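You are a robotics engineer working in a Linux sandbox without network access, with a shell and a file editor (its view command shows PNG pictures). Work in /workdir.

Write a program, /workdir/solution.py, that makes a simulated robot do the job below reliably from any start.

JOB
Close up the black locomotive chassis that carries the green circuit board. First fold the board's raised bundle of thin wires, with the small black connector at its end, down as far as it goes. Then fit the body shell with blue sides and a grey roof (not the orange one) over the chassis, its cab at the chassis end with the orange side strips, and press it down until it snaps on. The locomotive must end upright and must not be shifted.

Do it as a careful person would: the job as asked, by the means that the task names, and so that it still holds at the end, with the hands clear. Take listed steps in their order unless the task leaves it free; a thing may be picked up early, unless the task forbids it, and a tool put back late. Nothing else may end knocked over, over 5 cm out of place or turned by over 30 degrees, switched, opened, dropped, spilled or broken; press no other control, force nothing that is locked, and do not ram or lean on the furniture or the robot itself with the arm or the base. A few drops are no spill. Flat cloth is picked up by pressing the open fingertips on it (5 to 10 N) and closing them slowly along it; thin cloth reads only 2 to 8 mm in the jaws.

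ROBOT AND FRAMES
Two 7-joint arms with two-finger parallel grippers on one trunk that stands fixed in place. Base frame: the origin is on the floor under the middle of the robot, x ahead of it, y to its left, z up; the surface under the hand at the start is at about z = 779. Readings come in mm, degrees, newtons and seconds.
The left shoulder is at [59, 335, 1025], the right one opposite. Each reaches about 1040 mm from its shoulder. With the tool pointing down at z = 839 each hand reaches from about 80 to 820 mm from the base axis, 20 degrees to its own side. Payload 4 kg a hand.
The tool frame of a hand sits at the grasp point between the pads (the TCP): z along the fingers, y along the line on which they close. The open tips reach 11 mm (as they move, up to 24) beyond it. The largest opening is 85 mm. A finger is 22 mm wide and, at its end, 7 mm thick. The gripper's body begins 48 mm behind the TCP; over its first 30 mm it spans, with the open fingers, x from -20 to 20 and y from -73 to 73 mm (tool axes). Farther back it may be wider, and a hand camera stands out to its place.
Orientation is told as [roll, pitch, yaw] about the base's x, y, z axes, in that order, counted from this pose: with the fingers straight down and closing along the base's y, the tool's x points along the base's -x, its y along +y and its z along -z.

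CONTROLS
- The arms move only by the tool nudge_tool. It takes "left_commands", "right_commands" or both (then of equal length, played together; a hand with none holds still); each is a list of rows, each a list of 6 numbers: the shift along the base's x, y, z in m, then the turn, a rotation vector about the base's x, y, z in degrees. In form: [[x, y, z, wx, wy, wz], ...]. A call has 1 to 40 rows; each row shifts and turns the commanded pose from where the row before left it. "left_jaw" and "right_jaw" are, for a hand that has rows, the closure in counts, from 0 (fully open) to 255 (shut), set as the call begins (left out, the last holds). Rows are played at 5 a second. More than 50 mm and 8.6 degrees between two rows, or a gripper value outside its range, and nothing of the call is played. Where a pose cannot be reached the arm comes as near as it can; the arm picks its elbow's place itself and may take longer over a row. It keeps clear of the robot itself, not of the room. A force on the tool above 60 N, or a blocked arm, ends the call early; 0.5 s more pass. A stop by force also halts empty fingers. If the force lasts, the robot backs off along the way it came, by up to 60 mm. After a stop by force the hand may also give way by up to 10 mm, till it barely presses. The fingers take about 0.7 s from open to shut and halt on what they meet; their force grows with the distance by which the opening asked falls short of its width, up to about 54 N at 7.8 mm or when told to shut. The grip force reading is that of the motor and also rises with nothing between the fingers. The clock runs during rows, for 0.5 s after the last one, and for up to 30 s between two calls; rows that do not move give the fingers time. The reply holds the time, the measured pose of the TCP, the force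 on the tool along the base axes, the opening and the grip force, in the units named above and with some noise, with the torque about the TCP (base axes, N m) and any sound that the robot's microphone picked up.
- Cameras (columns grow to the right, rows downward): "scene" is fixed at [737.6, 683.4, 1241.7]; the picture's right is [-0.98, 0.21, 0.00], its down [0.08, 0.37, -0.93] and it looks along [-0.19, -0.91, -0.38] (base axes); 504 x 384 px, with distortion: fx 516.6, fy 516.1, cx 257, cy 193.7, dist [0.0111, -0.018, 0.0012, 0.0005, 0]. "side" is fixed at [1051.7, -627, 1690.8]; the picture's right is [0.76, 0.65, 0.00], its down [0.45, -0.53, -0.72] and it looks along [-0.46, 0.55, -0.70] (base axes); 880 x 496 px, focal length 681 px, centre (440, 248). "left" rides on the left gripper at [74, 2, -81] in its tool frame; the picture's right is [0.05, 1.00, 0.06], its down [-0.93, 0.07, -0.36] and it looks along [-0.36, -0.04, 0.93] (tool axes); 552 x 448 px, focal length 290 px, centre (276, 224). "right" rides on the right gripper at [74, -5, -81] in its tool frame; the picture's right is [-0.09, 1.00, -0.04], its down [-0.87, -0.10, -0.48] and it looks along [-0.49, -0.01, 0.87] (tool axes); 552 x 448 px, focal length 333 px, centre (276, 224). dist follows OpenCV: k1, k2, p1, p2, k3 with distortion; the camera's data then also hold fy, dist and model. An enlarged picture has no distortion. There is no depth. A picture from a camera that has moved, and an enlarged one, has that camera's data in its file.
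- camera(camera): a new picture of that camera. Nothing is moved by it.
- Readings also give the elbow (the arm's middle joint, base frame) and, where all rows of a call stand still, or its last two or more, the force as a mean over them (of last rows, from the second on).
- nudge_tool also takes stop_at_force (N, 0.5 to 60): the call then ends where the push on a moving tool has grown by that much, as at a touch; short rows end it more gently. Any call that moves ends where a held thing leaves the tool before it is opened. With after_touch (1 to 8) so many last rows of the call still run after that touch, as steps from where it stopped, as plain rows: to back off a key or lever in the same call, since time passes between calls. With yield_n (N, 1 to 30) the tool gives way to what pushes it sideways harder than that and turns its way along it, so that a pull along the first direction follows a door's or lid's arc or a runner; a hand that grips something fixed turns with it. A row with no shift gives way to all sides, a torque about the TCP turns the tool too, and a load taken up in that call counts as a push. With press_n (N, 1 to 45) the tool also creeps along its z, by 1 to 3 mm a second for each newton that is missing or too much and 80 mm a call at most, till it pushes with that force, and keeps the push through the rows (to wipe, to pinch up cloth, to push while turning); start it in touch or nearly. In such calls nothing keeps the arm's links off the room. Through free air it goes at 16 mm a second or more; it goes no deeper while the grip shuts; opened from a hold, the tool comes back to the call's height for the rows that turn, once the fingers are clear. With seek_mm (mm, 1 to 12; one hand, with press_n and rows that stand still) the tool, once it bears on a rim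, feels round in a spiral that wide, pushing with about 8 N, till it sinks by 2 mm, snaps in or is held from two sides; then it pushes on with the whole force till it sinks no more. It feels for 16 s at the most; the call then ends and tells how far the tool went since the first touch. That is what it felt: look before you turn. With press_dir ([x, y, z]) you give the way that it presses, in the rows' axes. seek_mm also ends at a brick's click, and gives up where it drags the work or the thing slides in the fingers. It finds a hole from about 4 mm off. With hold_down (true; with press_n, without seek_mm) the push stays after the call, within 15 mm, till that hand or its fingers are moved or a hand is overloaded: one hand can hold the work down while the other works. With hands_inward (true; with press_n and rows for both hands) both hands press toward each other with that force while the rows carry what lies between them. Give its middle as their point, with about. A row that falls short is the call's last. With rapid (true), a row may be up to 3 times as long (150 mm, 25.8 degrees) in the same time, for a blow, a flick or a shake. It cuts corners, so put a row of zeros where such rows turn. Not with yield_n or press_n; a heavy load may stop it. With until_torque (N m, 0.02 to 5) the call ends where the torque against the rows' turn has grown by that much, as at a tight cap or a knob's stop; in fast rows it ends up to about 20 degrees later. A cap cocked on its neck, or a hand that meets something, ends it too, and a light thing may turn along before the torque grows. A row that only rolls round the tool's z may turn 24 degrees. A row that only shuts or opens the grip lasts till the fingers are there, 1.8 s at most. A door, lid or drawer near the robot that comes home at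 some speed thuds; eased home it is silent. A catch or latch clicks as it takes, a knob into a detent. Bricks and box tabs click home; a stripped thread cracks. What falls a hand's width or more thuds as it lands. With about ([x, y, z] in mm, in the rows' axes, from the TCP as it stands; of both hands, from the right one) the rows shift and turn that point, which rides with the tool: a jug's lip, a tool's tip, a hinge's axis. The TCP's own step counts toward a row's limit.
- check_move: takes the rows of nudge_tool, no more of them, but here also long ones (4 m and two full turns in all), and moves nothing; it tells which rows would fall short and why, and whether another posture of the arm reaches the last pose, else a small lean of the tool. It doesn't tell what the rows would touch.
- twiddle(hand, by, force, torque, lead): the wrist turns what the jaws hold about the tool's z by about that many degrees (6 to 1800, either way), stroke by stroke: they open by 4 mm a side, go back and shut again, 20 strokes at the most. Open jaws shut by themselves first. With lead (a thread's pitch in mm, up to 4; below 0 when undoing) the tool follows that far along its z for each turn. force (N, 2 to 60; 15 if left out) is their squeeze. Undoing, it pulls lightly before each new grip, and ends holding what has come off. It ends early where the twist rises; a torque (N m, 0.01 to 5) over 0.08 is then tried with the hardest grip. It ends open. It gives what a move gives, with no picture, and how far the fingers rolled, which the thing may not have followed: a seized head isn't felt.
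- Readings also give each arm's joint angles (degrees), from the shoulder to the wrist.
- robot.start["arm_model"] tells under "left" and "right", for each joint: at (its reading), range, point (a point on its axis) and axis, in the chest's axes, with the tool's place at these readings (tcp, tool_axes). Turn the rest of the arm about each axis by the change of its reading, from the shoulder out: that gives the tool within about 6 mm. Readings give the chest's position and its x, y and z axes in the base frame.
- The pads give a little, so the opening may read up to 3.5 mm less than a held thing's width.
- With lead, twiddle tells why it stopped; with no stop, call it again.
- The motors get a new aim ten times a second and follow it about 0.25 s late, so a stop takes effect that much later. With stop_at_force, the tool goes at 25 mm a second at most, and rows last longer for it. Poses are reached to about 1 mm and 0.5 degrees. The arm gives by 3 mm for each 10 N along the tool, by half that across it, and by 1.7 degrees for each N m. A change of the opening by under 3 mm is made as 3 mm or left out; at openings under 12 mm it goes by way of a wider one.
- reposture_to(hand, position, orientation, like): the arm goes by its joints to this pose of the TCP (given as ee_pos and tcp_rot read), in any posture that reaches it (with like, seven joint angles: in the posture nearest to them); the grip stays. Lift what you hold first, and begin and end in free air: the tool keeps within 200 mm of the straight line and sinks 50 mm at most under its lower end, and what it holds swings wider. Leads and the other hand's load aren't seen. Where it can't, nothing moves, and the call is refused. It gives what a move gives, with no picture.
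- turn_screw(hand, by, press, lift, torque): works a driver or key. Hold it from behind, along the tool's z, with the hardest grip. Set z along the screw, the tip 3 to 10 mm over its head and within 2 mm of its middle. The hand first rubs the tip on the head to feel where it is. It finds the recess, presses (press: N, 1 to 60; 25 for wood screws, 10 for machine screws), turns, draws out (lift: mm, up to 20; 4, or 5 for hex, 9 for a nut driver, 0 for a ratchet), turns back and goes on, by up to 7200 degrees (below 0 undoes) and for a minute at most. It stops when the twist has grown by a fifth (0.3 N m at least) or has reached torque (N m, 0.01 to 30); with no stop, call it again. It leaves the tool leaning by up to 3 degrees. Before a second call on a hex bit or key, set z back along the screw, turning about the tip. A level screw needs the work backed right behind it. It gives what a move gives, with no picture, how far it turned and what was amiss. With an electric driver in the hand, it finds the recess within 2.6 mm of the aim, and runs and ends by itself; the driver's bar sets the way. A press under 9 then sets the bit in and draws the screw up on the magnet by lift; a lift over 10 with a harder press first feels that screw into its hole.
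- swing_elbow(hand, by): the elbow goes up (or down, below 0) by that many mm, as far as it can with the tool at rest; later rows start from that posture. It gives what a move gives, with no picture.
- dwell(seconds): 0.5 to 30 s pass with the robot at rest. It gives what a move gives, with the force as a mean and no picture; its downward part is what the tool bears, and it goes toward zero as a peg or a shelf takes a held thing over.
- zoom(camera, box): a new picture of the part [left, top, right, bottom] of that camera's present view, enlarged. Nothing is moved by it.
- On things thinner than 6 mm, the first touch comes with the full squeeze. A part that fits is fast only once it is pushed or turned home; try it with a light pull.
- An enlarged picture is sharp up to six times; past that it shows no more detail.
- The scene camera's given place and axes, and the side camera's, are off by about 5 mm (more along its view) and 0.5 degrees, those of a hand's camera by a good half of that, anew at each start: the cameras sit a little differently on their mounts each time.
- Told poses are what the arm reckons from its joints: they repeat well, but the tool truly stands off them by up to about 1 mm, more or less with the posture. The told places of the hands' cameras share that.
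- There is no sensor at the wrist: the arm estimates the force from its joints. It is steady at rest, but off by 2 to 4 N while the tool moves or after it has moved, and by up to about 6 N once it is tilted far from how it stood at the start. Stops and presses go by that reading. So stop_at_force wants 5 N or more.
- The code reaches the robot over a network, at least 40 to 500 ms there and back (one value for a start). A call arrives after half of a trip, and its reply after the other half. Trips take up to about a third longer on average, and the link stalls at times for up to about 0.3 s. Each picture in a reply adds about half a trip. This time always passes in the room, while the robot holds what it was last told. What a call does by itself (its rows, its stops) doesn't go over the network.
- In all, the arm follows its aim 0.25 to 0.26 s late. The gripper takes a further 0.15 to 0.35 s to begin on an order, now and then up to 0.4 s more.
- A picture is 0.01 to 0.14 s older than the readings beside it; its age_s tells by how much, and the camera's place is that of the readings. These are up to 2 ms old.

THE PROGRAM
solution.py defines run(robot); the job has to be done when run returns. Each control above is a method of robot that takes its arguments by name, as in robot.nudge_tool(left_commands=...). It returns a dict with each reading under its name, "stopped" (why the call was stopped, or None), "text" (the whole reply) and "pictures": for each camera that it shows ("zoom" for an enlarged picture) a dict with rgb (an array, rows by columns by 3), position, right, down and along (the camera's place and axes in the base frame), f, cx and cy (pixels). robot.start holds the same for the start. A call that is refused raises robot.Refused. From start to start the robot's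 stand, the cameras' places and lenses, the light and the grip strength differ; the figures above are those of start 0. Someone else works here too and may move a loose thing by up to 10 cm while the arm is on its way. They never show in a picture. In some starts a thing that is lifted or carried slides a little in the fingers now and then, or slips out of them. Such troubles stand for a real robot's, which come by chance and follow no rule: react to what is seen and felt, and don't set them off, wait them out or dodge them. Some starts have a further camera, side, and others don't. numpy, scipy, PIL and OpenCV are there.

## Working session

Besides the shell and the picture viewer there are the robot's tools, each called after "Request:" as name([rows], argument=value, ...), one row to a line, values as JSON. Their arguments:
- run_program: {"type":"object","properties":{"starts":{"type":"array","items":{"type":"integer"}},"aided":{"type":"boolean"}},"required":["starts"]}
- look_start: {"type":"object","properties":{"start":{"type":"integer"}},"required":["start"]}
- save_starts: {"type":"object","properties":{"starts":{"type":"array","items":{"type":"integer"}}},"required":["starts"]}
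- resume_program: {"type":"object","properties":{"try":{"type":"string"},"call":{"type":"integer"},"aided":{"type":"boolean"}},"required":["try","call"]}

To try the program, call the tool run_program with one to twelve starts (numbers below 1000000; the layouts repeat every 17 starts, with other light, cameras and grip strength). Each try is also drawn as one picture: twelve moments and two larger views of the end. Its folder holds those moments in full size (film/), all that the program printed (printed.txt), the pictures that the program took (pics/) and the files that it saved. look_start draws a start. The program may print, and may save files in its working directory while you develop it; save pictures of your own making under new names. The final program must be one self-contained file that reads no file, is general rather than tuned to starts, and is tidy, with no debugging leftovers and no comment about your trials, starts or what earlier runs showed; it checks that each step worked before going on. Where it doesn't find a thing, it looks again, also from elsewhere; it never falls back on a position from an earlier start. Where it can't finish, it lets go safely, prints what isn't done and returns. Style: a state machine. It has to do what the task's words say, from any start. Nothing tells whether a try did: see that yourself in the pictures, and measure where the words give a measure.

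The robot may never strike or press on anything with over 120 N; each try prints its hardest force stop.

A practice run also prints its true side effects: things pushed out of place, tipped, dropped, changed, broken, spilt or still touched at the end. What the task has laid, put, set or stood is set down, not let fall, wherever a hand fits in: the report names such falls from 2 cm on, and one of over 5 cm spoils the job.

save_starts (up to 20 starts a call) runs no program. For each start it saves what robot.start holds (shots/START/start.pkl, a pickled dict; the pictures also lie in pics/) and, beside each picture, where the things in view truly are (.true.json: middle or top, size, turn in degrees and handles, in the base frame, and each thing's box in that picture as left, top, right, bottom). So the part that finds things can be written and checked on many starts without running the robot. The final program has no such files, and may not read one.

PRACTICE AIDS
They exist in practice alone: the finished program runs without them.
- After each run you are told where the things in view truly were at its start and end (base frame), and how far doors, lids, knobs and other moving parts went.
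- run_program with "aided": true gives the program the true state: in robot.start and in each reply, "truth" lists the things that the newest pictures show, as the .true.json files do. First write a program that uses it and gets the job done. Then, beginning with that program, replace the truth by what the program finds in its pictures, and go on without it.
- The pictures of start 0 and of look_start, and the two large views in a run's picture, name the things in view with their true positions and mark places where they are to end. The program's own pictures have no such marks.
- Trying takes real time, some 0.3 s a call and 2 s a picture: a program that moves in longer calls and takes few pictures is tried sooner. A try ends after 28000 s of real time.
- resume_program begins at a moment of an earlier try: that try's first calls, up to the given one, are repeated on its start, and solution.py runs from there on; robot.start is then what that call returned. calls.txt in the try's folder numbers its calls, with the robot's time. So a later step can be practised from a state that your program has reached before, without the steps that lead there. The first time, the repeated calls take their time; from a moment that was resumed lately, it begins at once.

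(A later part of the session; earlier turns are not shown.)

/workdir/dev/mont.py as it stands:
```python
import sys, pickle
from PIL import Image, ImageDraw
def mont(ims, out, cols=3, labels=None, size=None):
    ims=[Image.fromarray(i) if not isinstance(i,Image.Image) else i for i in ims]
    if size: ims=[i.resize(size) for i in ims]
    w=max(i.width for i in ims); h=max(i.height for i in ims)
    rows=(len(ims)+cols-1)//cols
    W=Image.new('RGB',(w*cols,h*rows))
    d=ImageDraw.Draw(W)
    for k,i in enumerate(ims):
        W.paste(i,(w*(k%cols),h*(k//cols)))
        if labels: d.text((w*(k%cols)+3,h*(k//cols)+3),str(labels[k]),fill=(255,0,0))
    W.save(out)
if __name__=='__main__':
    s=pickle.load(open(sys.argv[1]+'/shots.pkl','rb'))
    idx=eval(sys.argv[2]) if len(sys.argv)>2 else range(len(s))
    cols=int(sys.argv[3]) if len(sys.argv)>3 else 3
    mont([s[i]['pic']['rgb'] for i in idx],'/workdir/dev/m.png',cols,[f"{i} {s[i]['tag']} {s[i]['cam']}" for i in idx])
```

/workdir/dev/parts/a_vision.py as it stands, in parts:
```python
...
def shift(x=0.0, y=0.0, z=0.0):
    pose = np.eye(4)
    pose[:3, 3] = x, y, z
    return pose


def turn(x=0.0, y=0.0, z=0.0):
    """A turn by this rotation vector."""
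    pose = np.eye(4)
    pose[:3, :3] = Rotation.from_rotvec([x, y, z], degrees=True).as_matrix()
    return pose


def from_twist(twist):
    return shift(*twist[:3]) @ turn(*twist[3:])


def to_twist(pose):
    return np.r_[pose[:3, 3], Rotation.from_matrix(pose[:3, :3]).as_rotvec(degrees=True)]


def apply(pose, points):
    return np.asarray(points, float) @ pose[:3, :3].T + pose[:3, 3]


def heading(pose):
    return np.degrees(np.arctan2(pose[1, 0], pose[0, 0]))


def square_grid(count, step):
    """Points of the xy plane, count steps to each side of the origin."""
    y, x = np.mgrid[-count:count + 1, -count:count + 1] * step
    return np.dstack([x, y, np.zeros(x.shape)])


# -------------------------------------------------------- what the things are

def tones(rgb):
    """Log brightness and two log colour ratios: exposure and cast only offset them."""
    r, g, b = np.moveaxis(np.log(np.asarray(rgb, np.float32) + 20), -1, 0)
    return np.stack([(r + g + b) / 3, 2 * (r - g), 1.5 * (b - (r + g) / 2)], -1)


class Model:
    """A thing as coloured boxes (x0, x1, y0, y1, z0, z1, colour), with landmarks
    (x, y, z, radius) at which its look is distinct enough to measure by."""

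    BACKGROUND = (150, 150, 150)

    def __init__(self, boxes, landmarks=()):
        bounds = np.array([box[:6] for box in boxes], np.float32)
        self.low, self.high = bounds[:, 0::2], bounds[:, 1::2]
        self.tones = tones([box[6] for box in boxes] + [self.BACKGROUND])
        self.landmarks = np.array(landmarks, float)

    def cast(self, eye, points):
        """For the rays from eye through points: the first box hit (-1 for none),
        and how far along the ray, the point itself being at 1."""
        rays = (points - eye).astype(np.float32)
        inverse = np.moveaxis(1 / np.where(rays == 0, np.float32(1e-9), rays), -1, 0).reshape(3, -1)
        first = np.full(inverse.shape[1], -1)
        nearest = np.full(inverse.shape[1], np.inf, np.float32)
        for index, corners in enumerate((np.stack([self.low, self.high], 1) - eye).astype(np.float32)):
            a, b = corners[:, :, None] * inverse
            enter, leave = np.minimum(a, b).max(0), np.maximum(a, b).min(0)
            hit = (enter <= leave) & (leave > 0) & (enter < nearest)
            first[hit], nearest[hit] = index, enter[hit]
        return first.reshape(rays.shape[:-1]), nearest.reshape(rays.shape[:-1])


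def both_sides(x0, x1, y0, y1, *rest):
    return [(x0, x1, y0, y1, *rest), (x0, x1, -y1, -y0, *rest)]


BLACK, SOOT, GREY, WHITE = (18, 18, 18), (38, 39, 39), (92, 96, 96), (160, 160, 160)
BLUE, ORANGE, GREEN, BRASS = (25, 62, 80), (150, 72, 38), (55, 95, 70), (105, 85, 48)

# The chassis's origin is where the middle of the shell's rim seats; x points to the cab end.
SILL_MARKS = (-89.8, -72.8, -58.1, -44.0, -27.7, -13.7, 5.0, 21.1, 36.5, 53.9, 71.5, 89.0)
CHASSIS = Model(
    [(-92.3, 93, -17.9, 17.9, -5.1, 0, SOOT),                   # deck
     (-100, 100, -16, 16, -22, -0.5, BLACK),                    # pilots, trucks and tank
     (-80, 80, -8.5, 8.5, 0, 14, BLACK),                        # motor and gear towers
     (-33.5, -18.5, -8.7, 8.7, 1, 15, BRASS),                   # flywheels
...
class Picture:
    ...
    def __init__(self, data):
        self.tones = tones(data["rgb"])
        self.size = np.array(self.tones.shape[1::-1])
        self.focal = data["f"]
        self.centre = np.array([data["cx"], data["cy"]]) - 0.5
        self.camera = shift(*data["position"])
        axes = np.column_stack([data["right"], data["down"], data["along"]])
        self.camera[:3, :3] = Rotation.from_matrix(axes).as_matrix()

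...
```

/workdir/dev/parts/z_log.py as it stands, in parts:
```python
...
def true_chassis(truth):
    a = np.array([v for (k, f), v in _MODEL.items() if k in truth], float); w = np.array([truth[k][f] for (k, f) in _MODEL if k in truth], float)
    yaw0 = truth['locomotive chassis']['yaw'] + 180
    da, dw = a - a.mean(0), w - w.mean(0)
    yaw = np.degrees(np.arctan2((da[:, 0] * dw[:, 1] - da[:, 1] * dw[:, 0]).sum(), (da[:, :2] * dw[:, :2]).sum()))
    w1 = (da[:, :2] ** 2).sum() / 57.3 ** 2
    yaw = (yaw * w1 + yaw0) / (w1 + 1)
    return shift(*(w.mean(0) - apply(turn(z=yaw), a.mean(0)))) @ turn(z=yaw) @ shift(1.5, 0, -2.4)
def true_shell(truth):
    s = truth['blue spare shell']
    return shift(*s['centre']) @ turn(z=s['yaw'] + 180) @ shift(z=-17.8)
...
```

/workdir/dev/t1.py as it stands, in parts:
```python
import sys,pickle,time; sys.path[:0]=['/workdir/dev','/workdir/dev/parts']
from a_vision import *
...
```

View /workdir/dev/m.png

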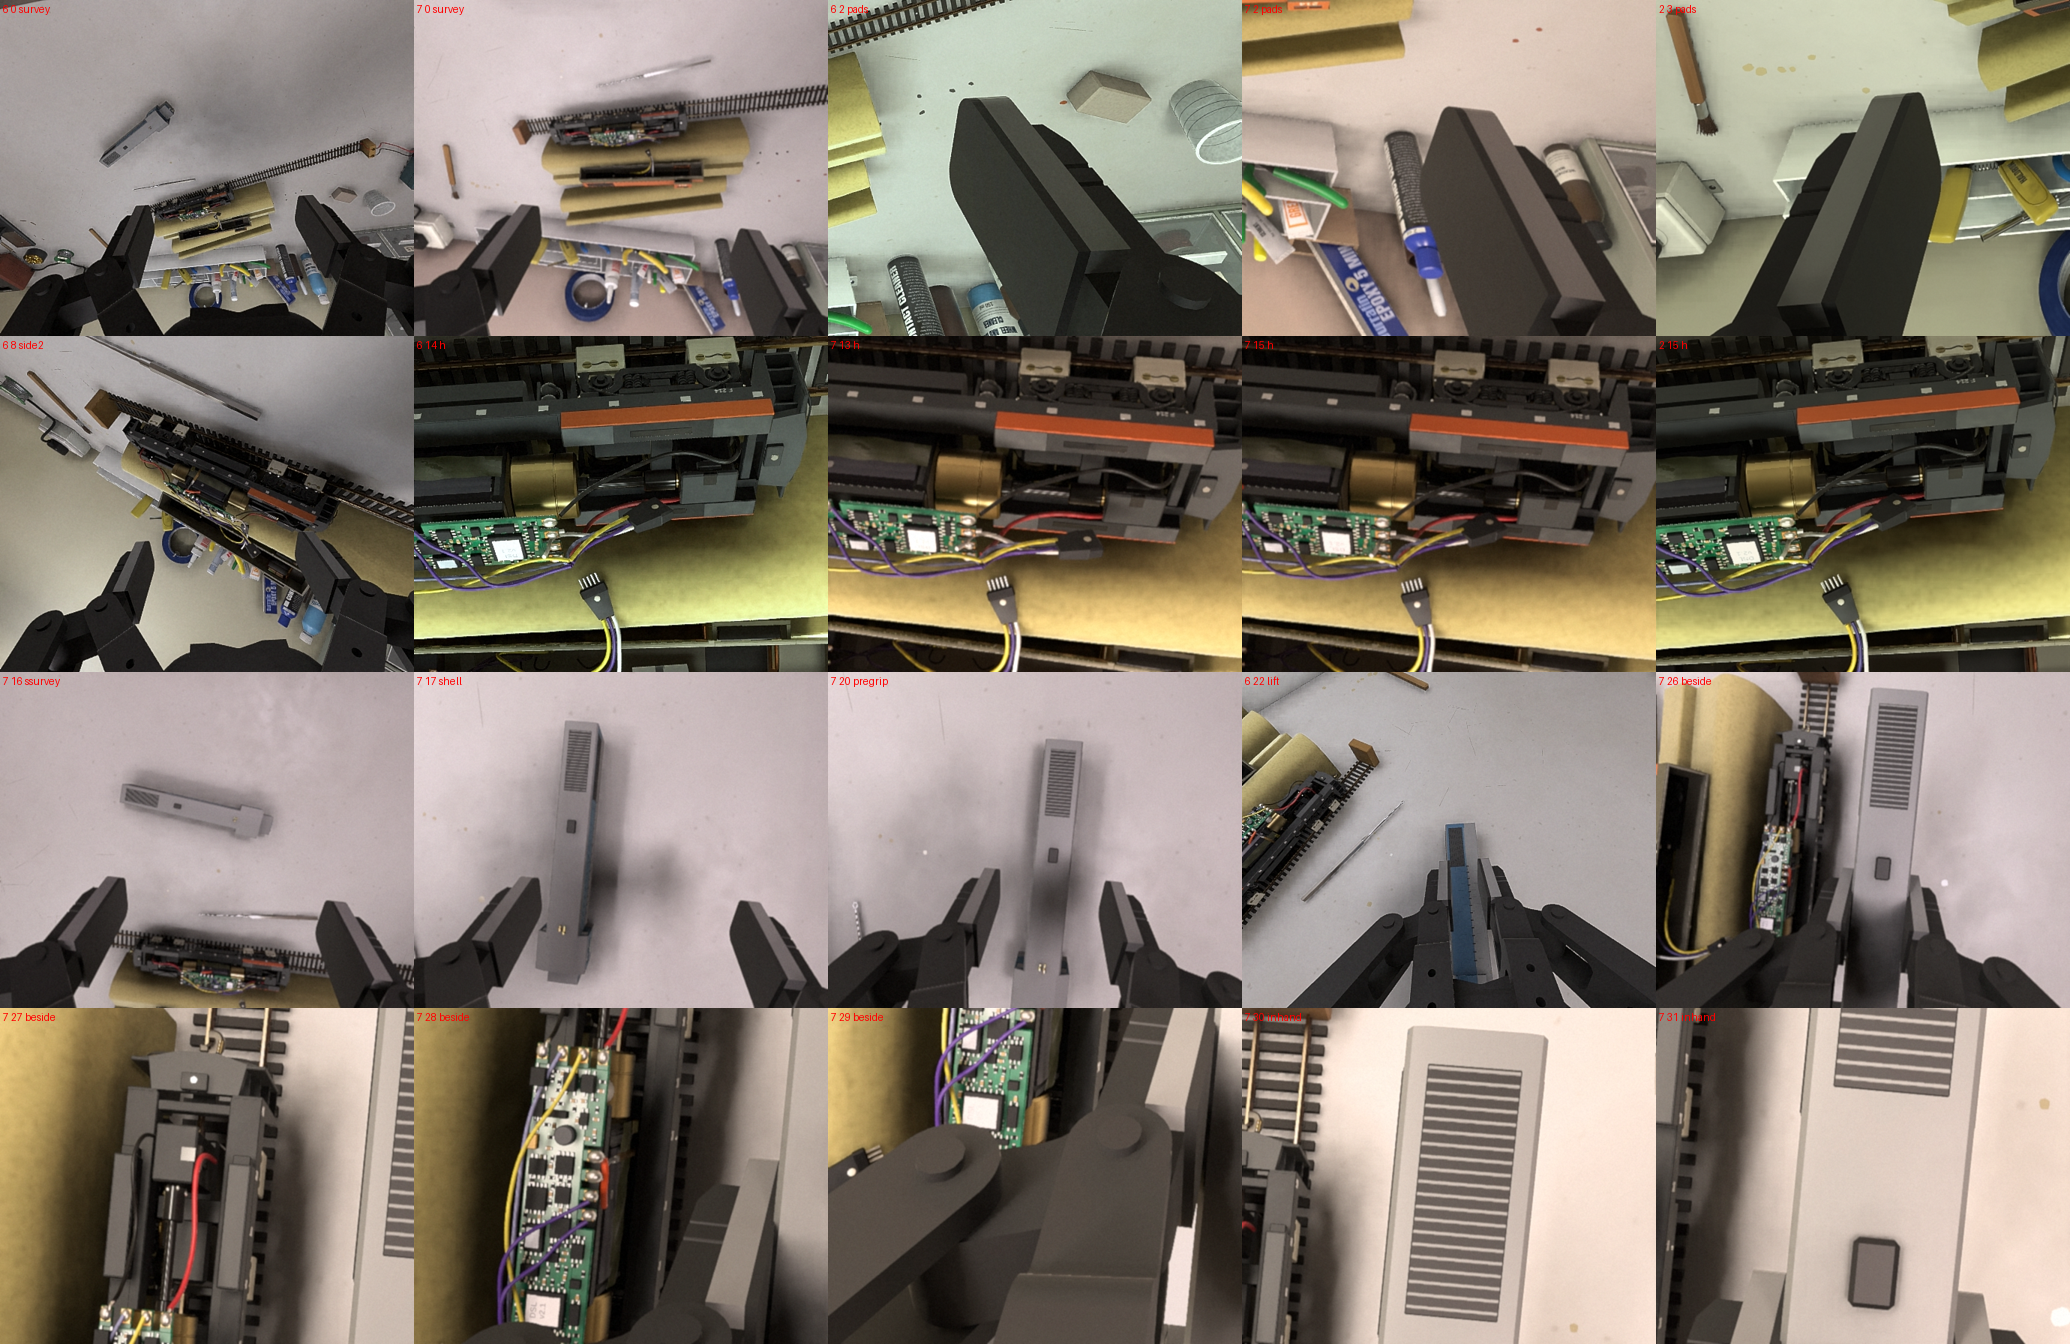

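```bash
cd /workdir/dev; python3 - <<'E'
import re
s=open('parts/a_vision.py').read()
s=s[:s.index('def square_grid')]+'''def grid(counts, step):
    """Points of the xy plane, so many steps to each side of the origin along x and y."""
    y, x = (np.mgrid[-counts[1]:counts[1], -counts[0]:counts[0]] + 0.5) * step
    return np.dstack([x, y, np.zeros(x.shape)])


'''+s[s.index('# -------------------------------------------------------- what'):s.index('class Model')]+'''class Model:
    """A thing as coloured boxes (x0, x1, y0, y1, z0, z1, colour), with landmarks
    (x, y, z, radius) at which its look is distinct enough to measure by."""

    BACKGROUND = (150, 150, 150)

    def __init__(self, boxes, landmarks=()):
        self.corners = np.array([box[:6] for box in boxes], float).reshape(-1, 3, 2).transpose(0, 2, 1)
        self.breadths = np.median(self.corners[:, 1] - self.corners[:, 0], axis=1)
        self.tones = tones([box[6] for box in boxes] + [self.BACKGROUND])
        self.landmarks = np.array(landmarks, float)

    def cast(self, eye, points, finest=0.0):
        """For the rays from eye through points: the first box hit (-1 for none), and how
        far along the ray, the point itself being at 1. Boxes under finest are left out."""
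        rays = np.float32(points - eye).reshape(-1, 3).T.copy()
        inverse = 1 / np.where(rays == 0, np.float32(1e-9), rays)
        first = np.full(rays.shape[1], -1)
        nearest = np.full(rays.shape[1], np.inf, np.float32)
        for index in np.flatnonzero(self.breadths >= finest):
            a, b = np.float32(self.corners[index] - eye)[:, :, None] * inverse
            enter, leave = np.minimum(a, b).max(0), np.maximum(a, b).min(0)
            hit = (enter <= leave) & (leave > 0) & (enter < nearest)
            first[hit], nearest[hit] = index, enter[hit]
        return first.reshape(points.shape[:-1]), nearest.reshape(points.shape[:-1])


def both_sides(x0, x1, y0, y1, *rest):
    return [(x0, x1, y0, y1, *rest), (x0, x1, -y1, -y0, *rest)]


BLACK, SOOT, GREY, LIGHT_GREY, WHITE = ((level,) * 3 for level in (18, 38, 65, 110, 160))
BLUE, ORANGE, GREEN, BRASS = (30, 62, 80), (150, 72, 38), (55, 95, 70), (105, 85, 48)

# The chassis's origin is where the middle of the shell's rim seats; x points to the cab end.
SILL_MARKS = (-89.8, -72.8, -58.1, -44.0, -27.7, -13.7, 5.0, 21.1, 36.5, 53.9, 71.5, 89.0)
CHASSIS = Model(
    [(-92.3, 93, -17.9, 17.9, -5.1, 0, SOOT),                   # deck
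     (-101, 101, -16, 16, -5.1, -1.5, SOOT),                    # end platforms
     (-100, 100, -16, 16, -22, -5.1, BLACK),                    # pilots, trucks and tank
     (-80, 80, -8.5, 8.5, 0, 10, BLACK),                        # drive
     (-33.5, -18.5, -8.7, 8.7, 1, 15, BRASS),                   # flywheels
     (24.5, 39.5, -8.7, 8.7, 1, 15, BRASS),
     (-18, 24, -8, 8, 10, 23, BLACK),                           # motor
     (-35, 38, -8.5, 8.5, 23.5, 24.9, GREEN),                   # circuit board
     (21.7, 30.3, -5.6, 4.2, 24.9, 26.3, SOOT),                 # chip and its label
     (22.7, 29.3, -4.6, 3.2, 26.3, 26.4, WHITE),
     (-125, 125, -13, 13, -37.3, -34, SOOT),                    # track
     *both_sides(-74.5, -42.5, 12, 17.5, 0, 4.4, SOOT),         # boxes on the walkway
     *both_sides(40.9, 91.8, 11.8, 17.6, 0, 5.7, SOOT),         # cab base and its strips
     *both_sides(40.9, 91.8, 17.6, 18, 0, 5.7, ORANGE),
     *((x - 0.7, x + 0.7, -0.7, 0.7, -1.5, -1.4, WHITE) for x in (-95, 95)),    # coupler screws
     *(box for x in SILL_MARKS for box in both_sides(x - 1.15, x + 1.15, 17.9, 17.95, -3.05, -1.15, WHITE))],
    [*((x, 17.95, -2.1, 1.9) for x in SILL_MARKS),
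     (40.9, 18, 2.8, 3.5), (91.8, 18, 2.8, 3.5), (26, -0.7, 26.4, 4.8), (-95, 0, -1.4, 1.7), (95, 0, -1.4, 1.7)])

# The shell's origin is the middle of its rim; x points to the cab end.
SHELL = Model(
    [(-92, 92, -11.4, 11.4, 0, 13, GREY),                       # skirt
     (-92, 78, -11.4, 11.4, 13, 32.3, BLUE),                    # hood and its roof
     (-92, 78, -11.4, 11.4, 32.3, 34, LIGHT_GREY),
     (78, 92, -11.4, 11.4, 13, 19.5, BLUE),                     # nose and its roof
     (78, 92, -11.4, 11.4, 19.5, 20.5, LIGHT_GREY),
     (51, 77.5, -17.3, 17.3, 5.7, 13, GREY),                    # cab and its roof
     (51, 77.5, -17.3, 17.3, 13, 30, BLUE),
     (51, 77.5, -17.3, 17.3, 30, 32, LIGHT_GREY),
     (-26.7, -17.6, -3, 3, 34, 35.6, SOOT),                     # exhaust
     (-91, 91, -10.4, 10.4, -0.1, 0, BLACK),                    # open underside
     *both_sides(-86.4, -41.2, 11.4, 11.7, 15, 30, SOOT),       # side grilles
     (-85.8, -45.6, -7.5, 7.5, 34, 34.2, SOOT),                 # roof grille and its slats
     *((x - 0.25, x + 0.25, -7.3, 7.3, 34.2, 34.3, LIGHT_GREY) for x in np.linspace(-84.8, -46.6, 20))],
    [*((x, y, 34.2, 2.6) for x in (-85.8, -45.6) for y in (-7.5, 7.5)),
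     (-22.15, 0, 35.6, 6.5)])


# -------------------------------------------------------------------- vision

class Picture:
    """One picture. It is read at points given in its camera's frame."""

    def __init__(self, data):
        self.blurred = {0: tones(data["rgb"])}
        self.size = np.array(self.blurred[0].shape[1::-1])
        self.focal = data["f"]
        self.centre = np.array([data["cx"], data["cy"]]) - 0.5
        self.camera = shift(*data["position"])
        axes = np.column_stack([data["right"], data["down"], data["along"]])
        self.camera[:3, :3] = Rotation.from_matrix(axes).as_matrix()

    def project(self, points):
        return self.centre + self.focal * points[..., :2] / np.maximum(points[..., 2:], 1)

    def shows(self, point, radius):
        pixel, margin = self.project(point), radius * self.focal / max(point[2], 1)
        return bool(np.all((pixel > margin) & (pixel < self.size - 1 - margin)))

    def sample(self, points, step):
        """The tones at a grid of points that lie step apart."""
        blur = int(0.5 * step * self.focal / max(points[..., 2].mean(), 50))
        if blur not in self.blurred:
            self.blurred[blur] = cv2.GaussianBlur(self.blurred[0], (0, 0), blur)
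        pixels = np.float32(np.clip(self.project(points), -1, self.size))
        return cv2.remap(self.blurred[blur], pixels, None, cv2.INTER_LINEAR, borderMode=cv2.BORDER_REPLICATE)


def peak_of(scores):
    """The best score and its place, in steps from the middle, finer than a step."""
    scores = np.where(abs(scores) <= 1, scores, 0)
    row, column = np.add(np.unravel_index(scores[1:-1, 1:-1].argmax(), np.subtract(scores.shape, 2)), 1)
    lines = np.array([scores[row, column - 1:column + 2], scores[row - 1:row + 2, column]])
    fraction = (lines[:, 2] - lines[:, 0]) / np.maximum(lines @ [-2, 4, -2], 1e-6)
    return scores[row, column], [column, row] + np.clip(fraction, -0.5, 0.5) - len(scores) // 2


def match(picture, model, pose, plane, size, reach, step):
    """Draw the model at pose onto a patch of a plane (both in the camera's frame), and slide
    the drawing over the picture. Gives the best likeness and the shift that has it.
    Of the background, only a narrow border round the model is compared."""
    slack = int(np.ceil(reach / step)) + 1
    points = apply(plane, grid([round(half / step) + slack for half in size], step))
    to_model = inv(pose)
    boxes, _ = model.cast(to_model[:3, 3], apply(to_model, points[slack:-slack, slack:-slack]), step)
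    mask = cv2.dilate(np.uint8(boxes >= 0), np.ones((3, 3)), iterations=int(np.ceil(6 / step)))
    seen, drawn = (cv2.GaussianBlur(image, (0, 0), 0.8)
                   for image in (picture.sample(points, step), model.tones[boxes]))
    likeness, place = peak_of(cv2.matchTemplate(seen, drawn, cv2.TM_CCOEFF_NORMED, mask=mask))
    return likeness, plane[:3, :2] @ place * step


def match_whole(picture, model, pose, reach, step):
    """Slide the whole model in its own level. Gives the likeness and the pose."""
    likeness, slide = match(picture, model, pose, pose @ shift(z=15), (125, 70), reach, step)
    return likeness, shift(*slide) @ pose


def best_of(matches):
    return max(matches, key=lambda found: found[0])


def align(picture, model, pose, reach):
    """Better a rough pose in place, distance and heading. Gives the likeness and the pose."""
    for span in (1, 1, 0.5, 0.25):
        likeness, pose = best_of(
            match_whole(picture, model, shift(*pose[:3, 3] * depth * span) @ pose @ turn(z=spin * span), reach, 1.5)
            for depth in (-0.04, 0, 0.04) for spin in (-3, 0, 3))
        reach = 6
    return likeness, pose


def search(picture, model, level):
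    """The likeliest poses of a model that stands anywhere on a level plane, the best first."""
    found = []
    for spot in grid((6, 6), 130).reshape(-1, 3):
        place = level @ shift(*spot)
        if picture.shows(place[:3, 3], 0) and norm(place[:3, 3]) < 700:
            found.append(best_of(match_whole(picture, model, place @ turn(z=spin), 90, 3.5)
                                 for spin in range(0, 360, 8)))
    found.sort(key=lambda candidate: -candidate[0])
    return sorted((align(picture, model, pose, 12) for _, pose in found[:6]), key=lambda candidate: -candidate[0])


@dataclass
class Sighting:
    """A thing's pose in the frame of a camera, with where that camera was said to be."""
    camera: np.ndarray
    pose: np.ndarray
    covariance: np.ndarray
    landmarks: int


def find_landmarks(pictures, model, pose, reach):
    """The landmarks seen within reach of where the pose has them, and the rays to them."""
    eye = inv(pose)[:3, 3]
    points, rays = [], []
    for *point, radius in model.landmarks[model.cast(eye, model.landmarks[:, :3])[1] > 0.99]:
        place = apply(pose, point)
        showing = [picture for picture in pictures if picture.shows(place, radius + 0.5)]
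        if showing:
            sharpest = max(showing, key=lambda picture: picture.focal)
            likeness, slide = match(sharpest, model, pose, shift(*place), (radius, radius), reach,
                                    max(0.12, reach / 20))
            if likeness > 0.5:
                points.append(point)
                rays.append((place + slide) / place[2])
    return np.reshape(points, (-1, 3)), np.reshape(rays, (-1, 3))


def measure(pictures, model, guess, doubt, reaches=(4, 1.2, 0.8)):
    """Fit a pose to the landmarks in pictures taken from one place.
    doubt tells how far the guess may be off, along and about the model's axes."""
    twist = np.zeros(6)
    for reach in reaches:
        points, rays = find_landmarks(pictures, model, guess @ from_twist(twist), reach)

        def misses(trial):
            places = apply(guess @ from_twist(trial), points)
            return (places - rays * places[:, 2:])[:, :2].ravel() / LANDMARK_ERROR

        for tolerance in np.geomspace(reach, 0.2, 8) / LANDMARK_ERROR:
            miss = misses(twist)
            slopes = np.column_stack([(misses(twist + 0.01 * axis) - miss) / 0.01 for axis in np.eye(6)])
            trust = 1 / (1 + (norm(miss.reshape(-1, 2), axis=1) / tolerance) ** 2) ** 2
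            weighted = slopes.T * trust.repeat(2)
            covariance = inv(weighted @ slopes + np.diag(1 / np.square(doubt)))
            twist -= covariance @ (weighted @ miss + twist / np.square(doubt))
    return Sighting(pictures[0].camera, guess @ from_twist(twist), covariance, int(np.sum(trust > 0.03)))


LANDMARK_ERROR = 0.07
'''
open('parts/a_vision.py','w').write(s)
E
cat > data.py <<'E'
import sys,pickle,time,glob; sys.path[:0]=['/workdir/dev','/workdir/dev/parts']
exec(open('/workdir/dev/parts/a_vision.py').read()); exec(open('/workdir/dev/parts/z_log.py').read())
from mont import mont
np.set_printoptions(precision=2, suppress=True, linewidth=200, floatmode='fixed', sign=' ')
def load(r): return pickle.load(open(f'/workdir/runs/{r}/shots.pkl','rb'))
def stations(s):
    out=[]
    for x in s:
        if out and out[-1][-1]['tag']==x['tag'] and norm(np.subtract(out[-1][-1]['pic']['position'],x['pic']['position']))<1 and x['read']['time']-out[-1][-1]['read']['time']<3.5: out[-1].append(x)
        else: out.append([x])
    return out
def render(p,model,pose):
    v,u=np.mgrid[:p.size[1],:p.size[0]]; pts=np.dstack([(u-p.centre[0])/p.focal,(v-p.centre[1])/p.focal,np.ones(u.shape)])
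    I=inv(pose); b,_=model.cast(I[:3,3],apply(I,pts)); return b
def overlay(rgb,b):
    e=(b!=np.roll(b,1,0))|(b!=np.roll(b,1,1)); o=(255*(rgb/255)**0.7).astype(np.uint8); o[e]=(o[e]*0.4+np.array([255,0,255])*0.6); return o
E
cat > t2.py <<'E'
exec(open('/workdir/dev/data.py').read())
for r in ('010_start6','010_start7','010_start2'):
    s=load(r); C=true_chassis(s[11]['truth']); S=true_shell(s[0]['truth'])
    for x in s:
        if x['cam']!='left' or x['tag'] not in('survey','ssurvey'): continue
        p=Picture(x['pic'])
        for name,m,T,z in (('ch',CHASSIS,C,816),('sh',SHELL,S,779)):
            t=time.time(); c=search(p,m,inv(p.camera)@shift(*p.camera[:2,3],z))
            print(r,x['tag'],name,'%.1fs'%(time.time()-t),' | '.join('%.2f d%.0f a%.0f'%(l,norm(to_twist(inv(T)@p.camera@q)[:3]),heading(inv(T)@p.camera@q)) for l,q in c))
E
python3 t2.py
```

```text
010_start6 survey ch 12.7s 0.65 d6 a0 | 0.65 d3 a0 | 0.65 d3 a0 | 0.50 d243 a-166 | 0.50 d243 a-166 | 0.35 d360 a-3
010_start6 survey sh 12.8s 0.70 d6 a-0 | 0.70 d6 a-0 | 0.50 d145 a31 | 0.44 d102 a-162 | 0.38 d120 a-80 | 0.32 d173 a-12
010_start6 ssurvey ch 11.8s 0.58 d6 a-1 | 0.58 d9 a-1 | 0.49 d263 a59 | 0.43 d169 a-160 | 0.43 d544 a50 | 0.39 d335 a175
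010_start6 ssurvey sh 11.9s 0.48 d23 a-7 | 0.41 d411 a164 | 0.40 d373 a171 | 0.37 d339 a-28 | 0.36 d156 a47 | 0.32 d239 a118
010_start7 survey ch 12.5s 0.53 d29 a-0 | 0.53 d29 a-0 | 0.46 d569 a41 | 0.45 d467 a113 | 0.43 d97 a-175 | 0.40 d344 a174
010_start7 survey sh 11.2s 0.49 d302 a2 | 0.49 d302 a2 | 0.45 d158 a70 | 0.43 d138 a60 | 0.36 d462 a-179 | 0.34 d287 a131
010_start7 ssurvey ch 8.4s 0.58 d15 a-1 | 0.55 d388 a9 | 0.46 d253 a93 | 0.44 d204 a-7 | 0.44 d204 a174 | 0.43 d216 a1
010_start7 ssurvey sh 8.8s 0.65 d2 a1 | 0.65 d4 a1 | 0.63 d16 a9 | 0.48 d123 a-160 | 0.44 d142 a58 | 0.40 d123 a145
010_start2 survey ch 12.5s 0.57 d24 a0 | 0.57 d23 a-0 | 0.55 d202 a173 | 0.55 d202 a173 | 0.50 d537 a157 | 0.45 d375 a174
010_start2 survey sh 12.6s 0.72 d6 a-1 | 0.72 d6 a-1 | 0.49 d352 a-174 | 0.49 d360 a-174 | 0.46 d139 a-31 | 0.39 d402 a-176
010_start2 ssurvey ch 8.8s 0.60 d6 a-1 | 0.56 d198 a173 | 0.56 d198 a173 | 0.56 d198 a174 | 0.48 d257 a-99 | 0.46 d512 a-11
010_start2 ssurvey sh 10.3s 0.81 d5 a-1 | 0.81 d5 a-1 | 0.59 d37 a13 | 0.53 d129 a178 | 0.38 d128 a155 | 0.38 d124 a66
```

```bash
cd /workdir/dev; cat >> data.py <<'E'
def untone(t):
    M=np.array([[1/3,1/3,1/3],[2,-2,0],[-.75,-.75,1.5]]); return np.clip(np.exp(t@inv(M).T)-20,0,255).astype(np.uint8)
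def pair(p,model,pose,step=0.6):
    pts=apply(pose@shift(z=15),grid((round(135/step),round(70/step)),step)); I=inv(pose)
    b,_=model.cast(I[:3,3],apply(I,pts),step)
    return (255*(np.vstack([untone(p.sample(pts,step)),untone(model.tones[b])])/255)**0.7).astype(np.uint8)
E
cat > t3.py <<'E'
exec(open('/workdir/dev/data.py').read())
ims=[]
for r in ('010_start7','010_start2'):
    s=load(r); C=true_chassis(s[11]['truth'])
    for i in (0,1,4,8):
        p=Picture(s[i]['pic']); ims.append(pair(p,CHASSIS,inv(p.camera)@C))
mont(ims,'m.png',4)
E
python3 t3.py
```

```text
(no output)
```

View /workdir/dev/m.png

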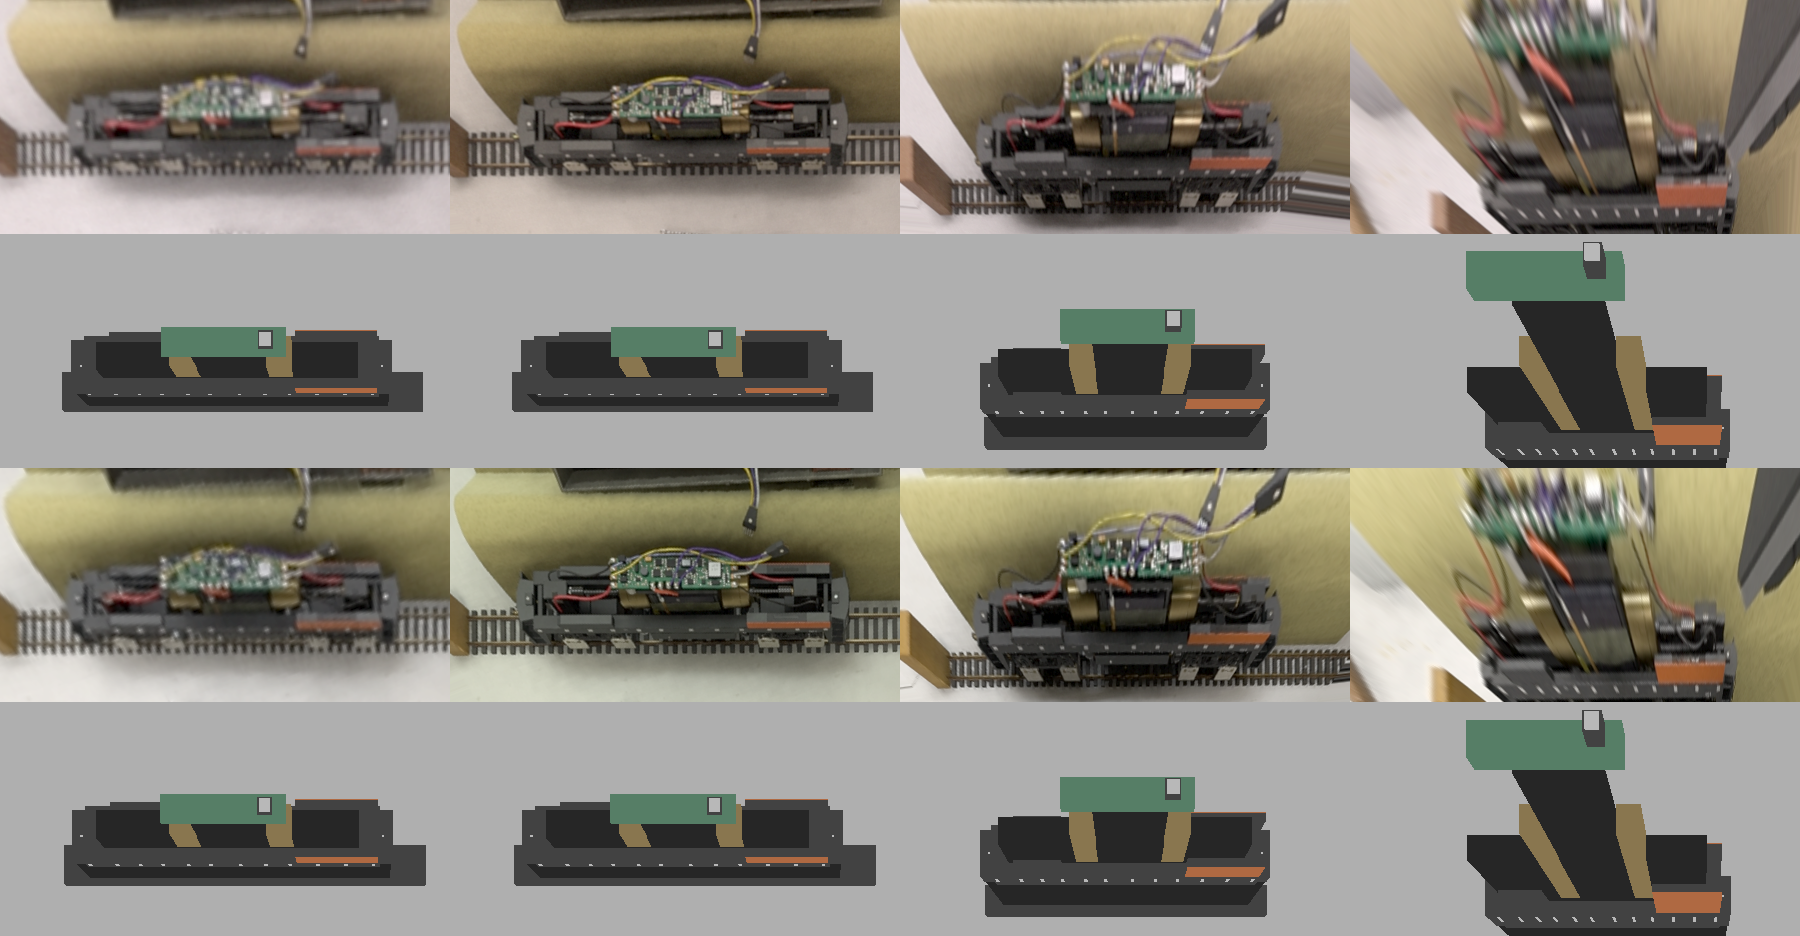

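```bash
cd /workdir/dev; python3 - <<'E'
s=open('parts/a_vision.py').read()
s=s.replace('''    BACKGROUND = (150, 150, 150)

    def __init__(self, boxes, landmarks=()):''','''    def __init__(self, boxes, landmarks, background):''').replace('[self.BACKGROUND]','[background]')
s=s.replace("     (-125, 125, -13, 13, -37.3, -34, SOOT),                    # track\n","")
s=s.replace("(-100, 100, -16, 16, -22, -5.1, BLACK), ","(-100, 100, -16, 16, -20, -5.1, BLACK), ")
s=s.replace("(95, 0, -1.4, 1.7)])","(95, 0, -1.4, 1.7)],\n    background=(75, 73, 62))").replace("(-22.15, 0, 35.6, 6.5)])","(-22.15, 0, 35.6, 6.5)],\n    background=(140, 140, 140))")
s=s.replace("(55, 95, 70)","(70, 100, 80)").replace("-8.7, 8.7, 1, 15, BRASS","-7.5, 7.5, 2, 14, BRASS").replace("(105, 85, 48)","(85, 70, 42)").replace("(18, 38, 65, 110, 160)","(22, 38, 65, 110, 160)")
a=s.index('def match_whole'); b=s.index('@dataclass')
s=s[:a]+'''def match_whole(picture, model, pose, tilt, reach, step):
    """Slide the whole model in a plane tilted about its length. Gives the likeness and the pose."""
    plane = pose @ shift(z=12) @ turn(x=tilt)
    likeness, slide = match(picture, model, pose, plane, (120, 50), reach, step)
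    return likeness, shift(*slide) @ pose


def ranked(matches):
    return sorted(matches, key=lambda found: -found[0])


def align(picture, model, pose, reach):
    """Better a rough pose in place, distance and heading. Gives the likeness and the pose."""
    eye = inv(pose)[:3, 3]
    tilt = np.degrees(np.arctan2(-eye[1], eye[2]))
    away = pose[:3, 3] / norm(pose[:3, 3])
    for span in (1, 0.7, 0.4, 0.2):
        trials = (shift(*away * depth * span) @ pose @ turn(z=spin * span)
                  for depth in (-10, 0, 10) for spin in (-4, 0, 4))
        likeness, pose = ranked(match_whole(picture, model, trial, tilt, reach, 1.2) for trial in trials)[0]
        reach = 6
    return likeness, pose


def search(picture, model, level):
    """The likeliest poses of a model that stands anywhere on a level plane, the best first."""
    found = []
    for spot in grid((6, 6), 130).reshape(-1, 3):
        place = level @ shift(*spot)
        if picture.shows(place[:3, 3], 0) and norm(place[:3, 3]) < 650:
            found += ranked(match_whole(picture, model, place @ turn(z=spin), 0, 85, 3.5)
                            for spin in range(0, 360, 9))[:1]
    return ranked(align(picture, model, pose, 12) for _, pose in ranked(found)[:6])


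'''+s[b:]
open('parts/a_vision.py','w').write(s)
E
python3 t2.py
```

```text
010_start6 survey ch 9.5s 0.63 d3 a-1 | 0.63 d3 a-1 | 0.63 d3 a-1 | 0.47 d233 a-167 | 0.47 d232 a-167 | 0.33 d343 a-12
010_start6 survey sh 9.7s 0.69 d7 a0 | 0.69 d7 a0 | 0.55 d155 a38 | 0.50 d157 a19 | 0.44 d114 a-174 | 0.37 d115 a-83
010_start6 ssurvey ch 9.6s 0.56 d3 a-1 | 0.56 d3 a-1 | 0.45 d453 a-140 | 0.44 d427 a31 | 0.42 d566 a160 | 0.39 d314 a-3
010_start6 ssurvey sh 9.2s 0.52 d40 a-12 | 0.43 d371 a171 | 0.42 d160 a105 | 0.40 d670 a163 | 0.40 d347 a168 | 0.39 d389 a-31
010_start7 survey ch 9.7s 0.52 d6 a-3 | 0.52 d4 a-3 | 0.37 d241 a-180 | 0.37 d312 a-4 | 0.33 d206 a7 | 0.33 d205 a-176
010_start7 survey sh 9.2s 0.48 d157 a72 | 0.46 d326 a2 | 0.46 d328 a2 | 0.38 d311 a-137 | 0.36 d305 a135 | 0.33 d320 a152
010_start7 ssurvey ch 7.8s 0.57 d8 a-4 | 0.57 d8 a-3 | 0.40 d205 a-8 | 0.40 d340 a-178 | 0.36 d161 a-85 | 0.36 d255 a-176
010_start7 ssurvey sh 8.2s 0.72 d3 a-0 | 0.56 d44 a35 | 0.54 d79 a122 | 0.52 d130 a-172 | 0.43 d130 a164 | 0.41 d138 a52
010_start2 survey ch 9.9s 0.57 d3 a-1 | 0.57 d2 a-1 | 0.57 d4 a-1 | 0.44 d199 a174 | 0.41 d350 a-5 | 0.35 d427 a-19
010_start2 survey sh 9.7s 0.75 d2 a-0 | 0.50 d131 a-50 | 0.49 d314 a-175 | 0.49 d323 a-175 | 0.49 d124 a177 | 0.36 d407 a-178
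010_start2 ssurvey ch 7.7s 0.61 d11 a-3 | 0.45 d198 a175 | 0.45 d198 a175 | 0.44 d321 a-107 | 0.44 d198 a-5 | 0.38 d245 a-178
010_start2 ssurvey sh 9.1s 0.81 d2 a-1 | 0.60 d41 a31 | 0.54 d130 a-174 | 0.52 d83 a116 | 0.42 d129 a159 | 0.41 d129 a27
```

```bash
cd /workdir/dev; python3 - <<'E'
s=open('parts/a_vision.py').read()
s=s.replace("""     (21.7, 30.3,""","""     (-72, -37, 6.3, 7.7, 10, 11.4, RED),                       # pickup leads
     (42, 68, -4.7, -3.3, 10, 11.4, RED),
     (21.7, 30.3,""").replace("BLUE, ORANGE, GREEN, BRASS = (30, 62, 80),","BLUE, RED, ORANGE, GREEN, BRASS = (30, 62, 80), (120, 40, 40),")
open('parts/a_vision.py','w').write(s)
E
cat > t4.py <<'E'
exec(open('/workdir/dev/data.py').read())
rng=np.random.default_rng(0); out=[]
for r in ('007_start3','010_start6','010_start7','010_start2'):
    s=load(r); C=true_chassis(s[11]['truth'])
    for st in stations(s):
        if st[0]['tag'] not in ('ch','survey','side','side2','beside'): continue
        P=[Picture(x['pic']) for x in st]; T=inv(P[0].camera)@C
        g=T@from_twist(rng.uniform(-1,1,6)*[8,8,8,0,0,4]); t=time.time()
        l,a=align(P[1] if st[0]['tag']=='survey' else P[0],CHASSIS,g,25); t1=time.time()
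        m=measure(P,CHASSIS,a,(10,10,10,1,1,5))
        print(r,st[0]['tag'],'%.2f'%l,'align-fine',to_twist(inv(m.pose)@a),'fine-true',to_twist(inv(T)@m.pose),m.landmarks,'sd',np.sqrt(np.diag(m.covariance)),'%.1f %.1f'%(t1-t,time.time()-t1))
E
python3 t4.py
```

```text
007_start3 ch 0.63 align-fine [-0.28  2.15  1.64  0.88  0.06  0.80] fine-true [ 1.51 -6.96  1.36 -0.88 -0.07  0.10] 14 sd [ 0.02  0.06  0.27  0.87  0.05  0.06] 0.6 0.3
007_start3 ch 0.59 align-fine [ 0.60  0.82  2.10  0.12  0.14 -0.06] fine-true [ 1.39 -6.29 -2.53 -0.12 -0.14  0.09] 14 sd [ 0.03  0.04  0.19  0.57  0.08  0.04] 0.6 0.3
007_start3 ch 0.63 align-fine [-6.45  7.80  4.38 -0.37  0.08 -2.57] fine-true [ 5.54 -4.20  1.26  0.37 -0.08  0.10] 15 sd [ 0.12  0.12  0.18  0.46  0.06  0.06] 0.6 0.3
007_start3 ch 0.52 align-fine [ 1.31 -0.86 -0.14 -0.27  0.90 -0.44] fine-true [ 4.55  1.85 -1.43  0.27 -0.90  0.01] 3 sd [ 0.05  0.05  0.11  0.18  0.07  0.03] 0.6 0.1
007_start3 ch 0.54 align-fine [ 0.09  0.01  0.35 -0.52  0.17  0.38] fine-true [ 5.11  1.89 -5.41  0.52 -0.17  0.02] 13 sd [ 0.03  0.04  0.20  0.53  0.10  0.04] 0.6 0.3
007_start3 ch 0.59 align-fine [ 2.44 -0.94  5.43  4.27 -0.46  0.43] fine-true [ 3.24  0.05 -4.73 -4.27  0.49 -1.15] 3 sd [ 0.53  0.74  1.96  0.46  0.65  0.28] 0.6 0.1
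007_start3 ch 0.49 align-fine [ 1.66 -0.22 -1.91 -3.44 -3.17  0.95] fine-true [ 11.99   0.92 -11.71   3.42   3.19  -0.37] 5 sd [ 0.12  0.05  0.26  0.18  0.11  0.04] 0.6 0.3
010_start6 survey 0.61 align-fine [ 3.85  6.96  7.25  0.79  0.38  0.75] fine-true [ 0.88 -2.48 -2.78 -0.79 -0.38  0.23] 15 sd [ 0.29  0.51  0.53  0.57  0.16  0.16] 0.6 0.3
010_start6 side 0.62 align-fine [ 0.12  1.65  0.80  1.10  0.08 -0.27] fine-true [ 0.96 -2.15 -1.64 -1.10 -0.07 -0.06] 14 sd [ 0.02  0.05  0.24  0.75  0.05  0.06] 0.6 0.3
010_start6 side2 0.59 align-fine [ 0.34  0.18  0.27 -0.83  0.06 -0.32] fine-true [-0.62 -2.33 -2.49  0.83 -0.06 -0.07] 15 sd [ 0.03  0.07  0.09  0.28  0.03  0.06] 0.6 0.3
010_start6 beside 0.43 align-fine [-4.90  5.43 46.85  0.13 -0.94  2.95] fine-true [ -4.01  -6.08 -64.41  -0.12   0.94  -3.18] 2 sd [ 0.27  0.58  2.32  1.00  0.98  0.38] 0.6 0.2
010_start7 survey 0.54 align-fine [ 0.52  0.67 -0.37 -0.14  0.38 -0.53] fine-true [ 1.32 -2.59  1.55  0.14 -0.38 -0.05] 14 sd [ 0.06  0.13  0.31  0.54  0.15  0.07] 0.6 0.3
010_start7 side 0.60 align-fine [-0.02  1.15  0.77  0.79  0.08  0.24] fine-true [ 2.40 -1.57  2.24 -0.79 -0.08 -0.28] 14 sd [ 0.02  0.05  0.24  0.75  0.05  0.06] 0.6 0.3
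010_start7 side2 0.60 align-fine [ 0.47 -0.52 -0.20  0.97  0.14 -0.39] fine-true [ 3.33 -1.24  1.26 -0.97 -0.13 -0.12] 15 sd [ 0.04  0.09  0.25  0.78  0.03  0.07] 0.6 0.3
010_start7 beside 0.36 align-fine [-0.98  0.15  2.37  0.23 -7.70  1.46] fine-true [ 3.09 -0.75 -8.03 -0.25  7.70 -1.23] 5 sd [ 0.08  0.07  0.23  0.93  0.17  0.08] 0.6 0.3
010_start2 survey 0.58 align-fine [ 0.83  1.15  1.52  0.04  0.63 -0.46] fine-true [ 1.50  2.04  4.34 -0.04 -0.63  0.12] 15 sd [ 0.07  0.15  0.31  0.45  0.14  0.08] 0.6 0.3
010_start2 side 0.64 align-fine [ 0.18  1.96  1.38  1.07  0.16 -0.33] fine-true [ 0.79  4.05  3.27 -1.07 -0.15 -0.21] 14 sd [ 0.02  0.05  0.24  0.75  0.05  0.05] 0.6 0.3
010_start2 side2 0.62 align-fine [ 0.68  0.76  1.22 -3.32  0.15 -0.59] fine-true [ 2.03  4.38 -0.66  3.32 -0.17  0.03] 15 sd [ 0.03  0.08  0.10  0.33  0.03  0.06] 0.6 0.3
010_start2 beside 0.43 align-fine [ 0.56  0.07 -3.02 -1.32 -0.42  0.93] fine-true [-0.18  1.10  3.52  1.32  0.43 -0.40] 8 sd [ 0.04  0.04  0.13  0.23  0.13  0.05] 0.6 0.2
```

```bash
cd /workdir/dev; cat > t5.py <<'E'
exec(open('/workdir/dev/data.py').read())
def bundle(obs,C0,x0):
    def res(x):
        r=[]
        for cam,pts,rays in obs:
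            pl=apply(inv(cam@from_twist(x[:6]))@C0@from_twist(x[6:]),pts); e=(pl-rays*pl[:,2:])[:,:2]/0.2
            r.append((e/(1+(e**2).sum(1,keepdims=True))**0.4).ravel())
        return np.concatenate(r+[x/[3,3,3,.3,.3,.3,10,10,10,.1,.1,3]])
    return least_squares(res,x0).x
R={}; A={}
for r in ('007_start3','010_start6','010_start7','010_start2'):
    s=load(r); C=true_chassis(s[11]['truth'])
    sts=[[Picture(x['pic']) for x in st] for st in stations(s) if st[0]['tag'] in ('ch','side','side2','beside','h','h0')]
    obs=[]
    for P in sts[:3 if r[2]=='7' else 2]:
        m=measure(P,CHASSIS,align(P[0],CHASSIS,inv(P[0].camera)@C,20)[1],(10,10,10,.3,.3,5)); obs.append((P[0].camera,*find_landmarks(P,CHASSIS,m.pose,1)))
    x=bundle(obs,C,np.zeros(12))
    for reach in (3,2):
        obs=[(P[0].camera,*find_landmarks(P,CHASSIS,inv(P[0].camera@from_twist(x[:6]))@C@from_twist(x[6:]),reach)) for P in sts]; x=bundle(obs,C,x)
    print(r,x); R[r]=(from_twist(x[:6]),C@from_twist(x[6:]))
    for cam,pts,rays in obs:
        T=inv(cam@R[r][0])@R[r][1]; pl=apply(T,pts); e=(pl-rays*pl[:,2:])[:,:2]; med=np.median(e,0); print('   ',len(pts),med,np.median(norm(e-med,axis=1)).round(2))
        I=inv(shift(*-med)@T)
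        for p,ra in zip(pts,rays): A.setdefault(tuple(p),[]).append((I[:3,3],I[:3,:3]@ra/norm(ra)))
for p,L in sorted(A.items()):
    o,d=map(np.array,zip(*L)); f=lambda X:np.cross(X-o,d).ravel()
    X=least_squares(f,p,loss='cauchy',f_scale=0.1).x; print(np.array(p),X-p,len(L),np.median(norm(f(X).reshape(-1,3),axis=1)).round(2))
pickle.dump(R,open('R.pkl','wb'))
E
python3 t5.py
```

```text
007_start3 [-0.62 -4.06 -5.76  0.17 -0.12  0.13 -0.01  0.39  0.48  0.00 -0.05 -0.07]
    15 [-0.09 -0.01] 0.06
    16 [ 0.04  0.01] 0.06
    16 [ 0.11 -0.02] 0.11
    4 [-0.10 -0.30] 1.0
    17 [-0.13 -0.09] 0.26
    3 [-0.04  1.23] 1.04
    17 [ 0.12 -0.01] 0.85
010_start6 [-2.15  1.05 -2.26 -0.01 -0.06 -0.00 -1.52 -0.46  0.22 -0.01  0.02 -0.17]
    16 [-0.09 -0.06] 0.15
    16 [ 0.01  0.04] 0.08
    9 [ 0.04 -0.01] 0.15
    9 [ 0.01  0.04] 0.17
    9 [-0.02 -0.03] 0.17
    5 [ 0.57 -0.90] 2.32
010_start7 [-0.60 -2.15  0.52  0.09 -0.12 -0.08  1.04 -0.63 -0.25 -0.01 -0.04 -0.21]
    16 [-0.05 -0.09] 0.08
    16 [ 0.02  0.06] 0.07
    10 [ 0.05  0.06] 0.08
    10 [ 0.04 -0.07] 0.08
    10 [ 0.01 -0.04] 0.07
    10 [-0.01  0.01] 0.07
    11 [ 0.08  0.00] 0.29
010_start2 [-2.62 -1.00  2.98  0.22 -0.09 -0.32 -2.22  3.21 -0.29 -0.01  0.03  0.10]
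    16 [-0.19 -0.15] 0.1
    16 [-0.00  0.01] 0.08
    9 [ 0.20 -0.02] 0.1
    9 [-0.00  0.08] 0.06
    9 [-0.00 -0.06] 0.09
    9 [ 0.01  0.04] 0.07
    0 [ nan  nan] nan
[-95.00   0.00  -1.40] [-0.21 -0.10  3.05] 9 0.15
[-89.80  17.95  -2.10] [-0.00  0.02 -0.06] 13 0.06
[-72.80  17.95  -2.10] [-0.05  0.02 -0.04] 13 0.07
[-58.10  17.95  -2.10] [ 0.07  0.02 -0.02] 13 0.07
[-44.00  17.95  -2.10] [ 0.01  0.03  0.00] 13 0.05
[-27.70  17.95  -2.10] [ 0.01  0.05  0.05] 11 0.04
[-13.70  17.95  -2.10] [ 0.05  0.02  0.05] 12 0.03
[ 5.00 17.95 -2.10] [ 0.02  0.06  0.09] 16 0.05
[21.10 17.95 -2.10] [ 0.11  0.00  0.06] 23 0.05
[26.00 -0.70 26.40] [-0.35 -0.16  0.12] 25 0.08
[36.50 17.95 -2.10] [ 0.05  0.02  0.09] 22 0.04
[ 40.90  18.00   2.80] [-0.03  0.02 -0.25] 23 0.04
[53.90 17.95 -2.10] [ 0.01  0.03 -0.01] 24 0.04
[71.50 17.95 -2.10] [-0.05 -0.02 -0.01] 22 0.04
[89.00 17.95 -2.10] [-0.04 -0.02  0.02] 22 0.04
[ 91.80  18.00   2.80] [ 0.06 -0.04 -0.18] 22 0.07
[95.00  0.00 -1.40] [ 0.50 -0.14  2.79] 20 0.14
numpy/_core/fromnumeric.py:3860: RuntimeWarning: Mean of empty slice.
  return _methods._mean(a, axis=axis, dtype=dtype,
numpy/_core/_methods.py:136: RuntimeWarning: invalid value encountered in divide
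  ret = um.true_divide(
numpy/_core/_methods.py:144: RuntimeWarning: invalid value encountered in scalar divide
  ret = ret.dtype.type(ret / rcount)
```

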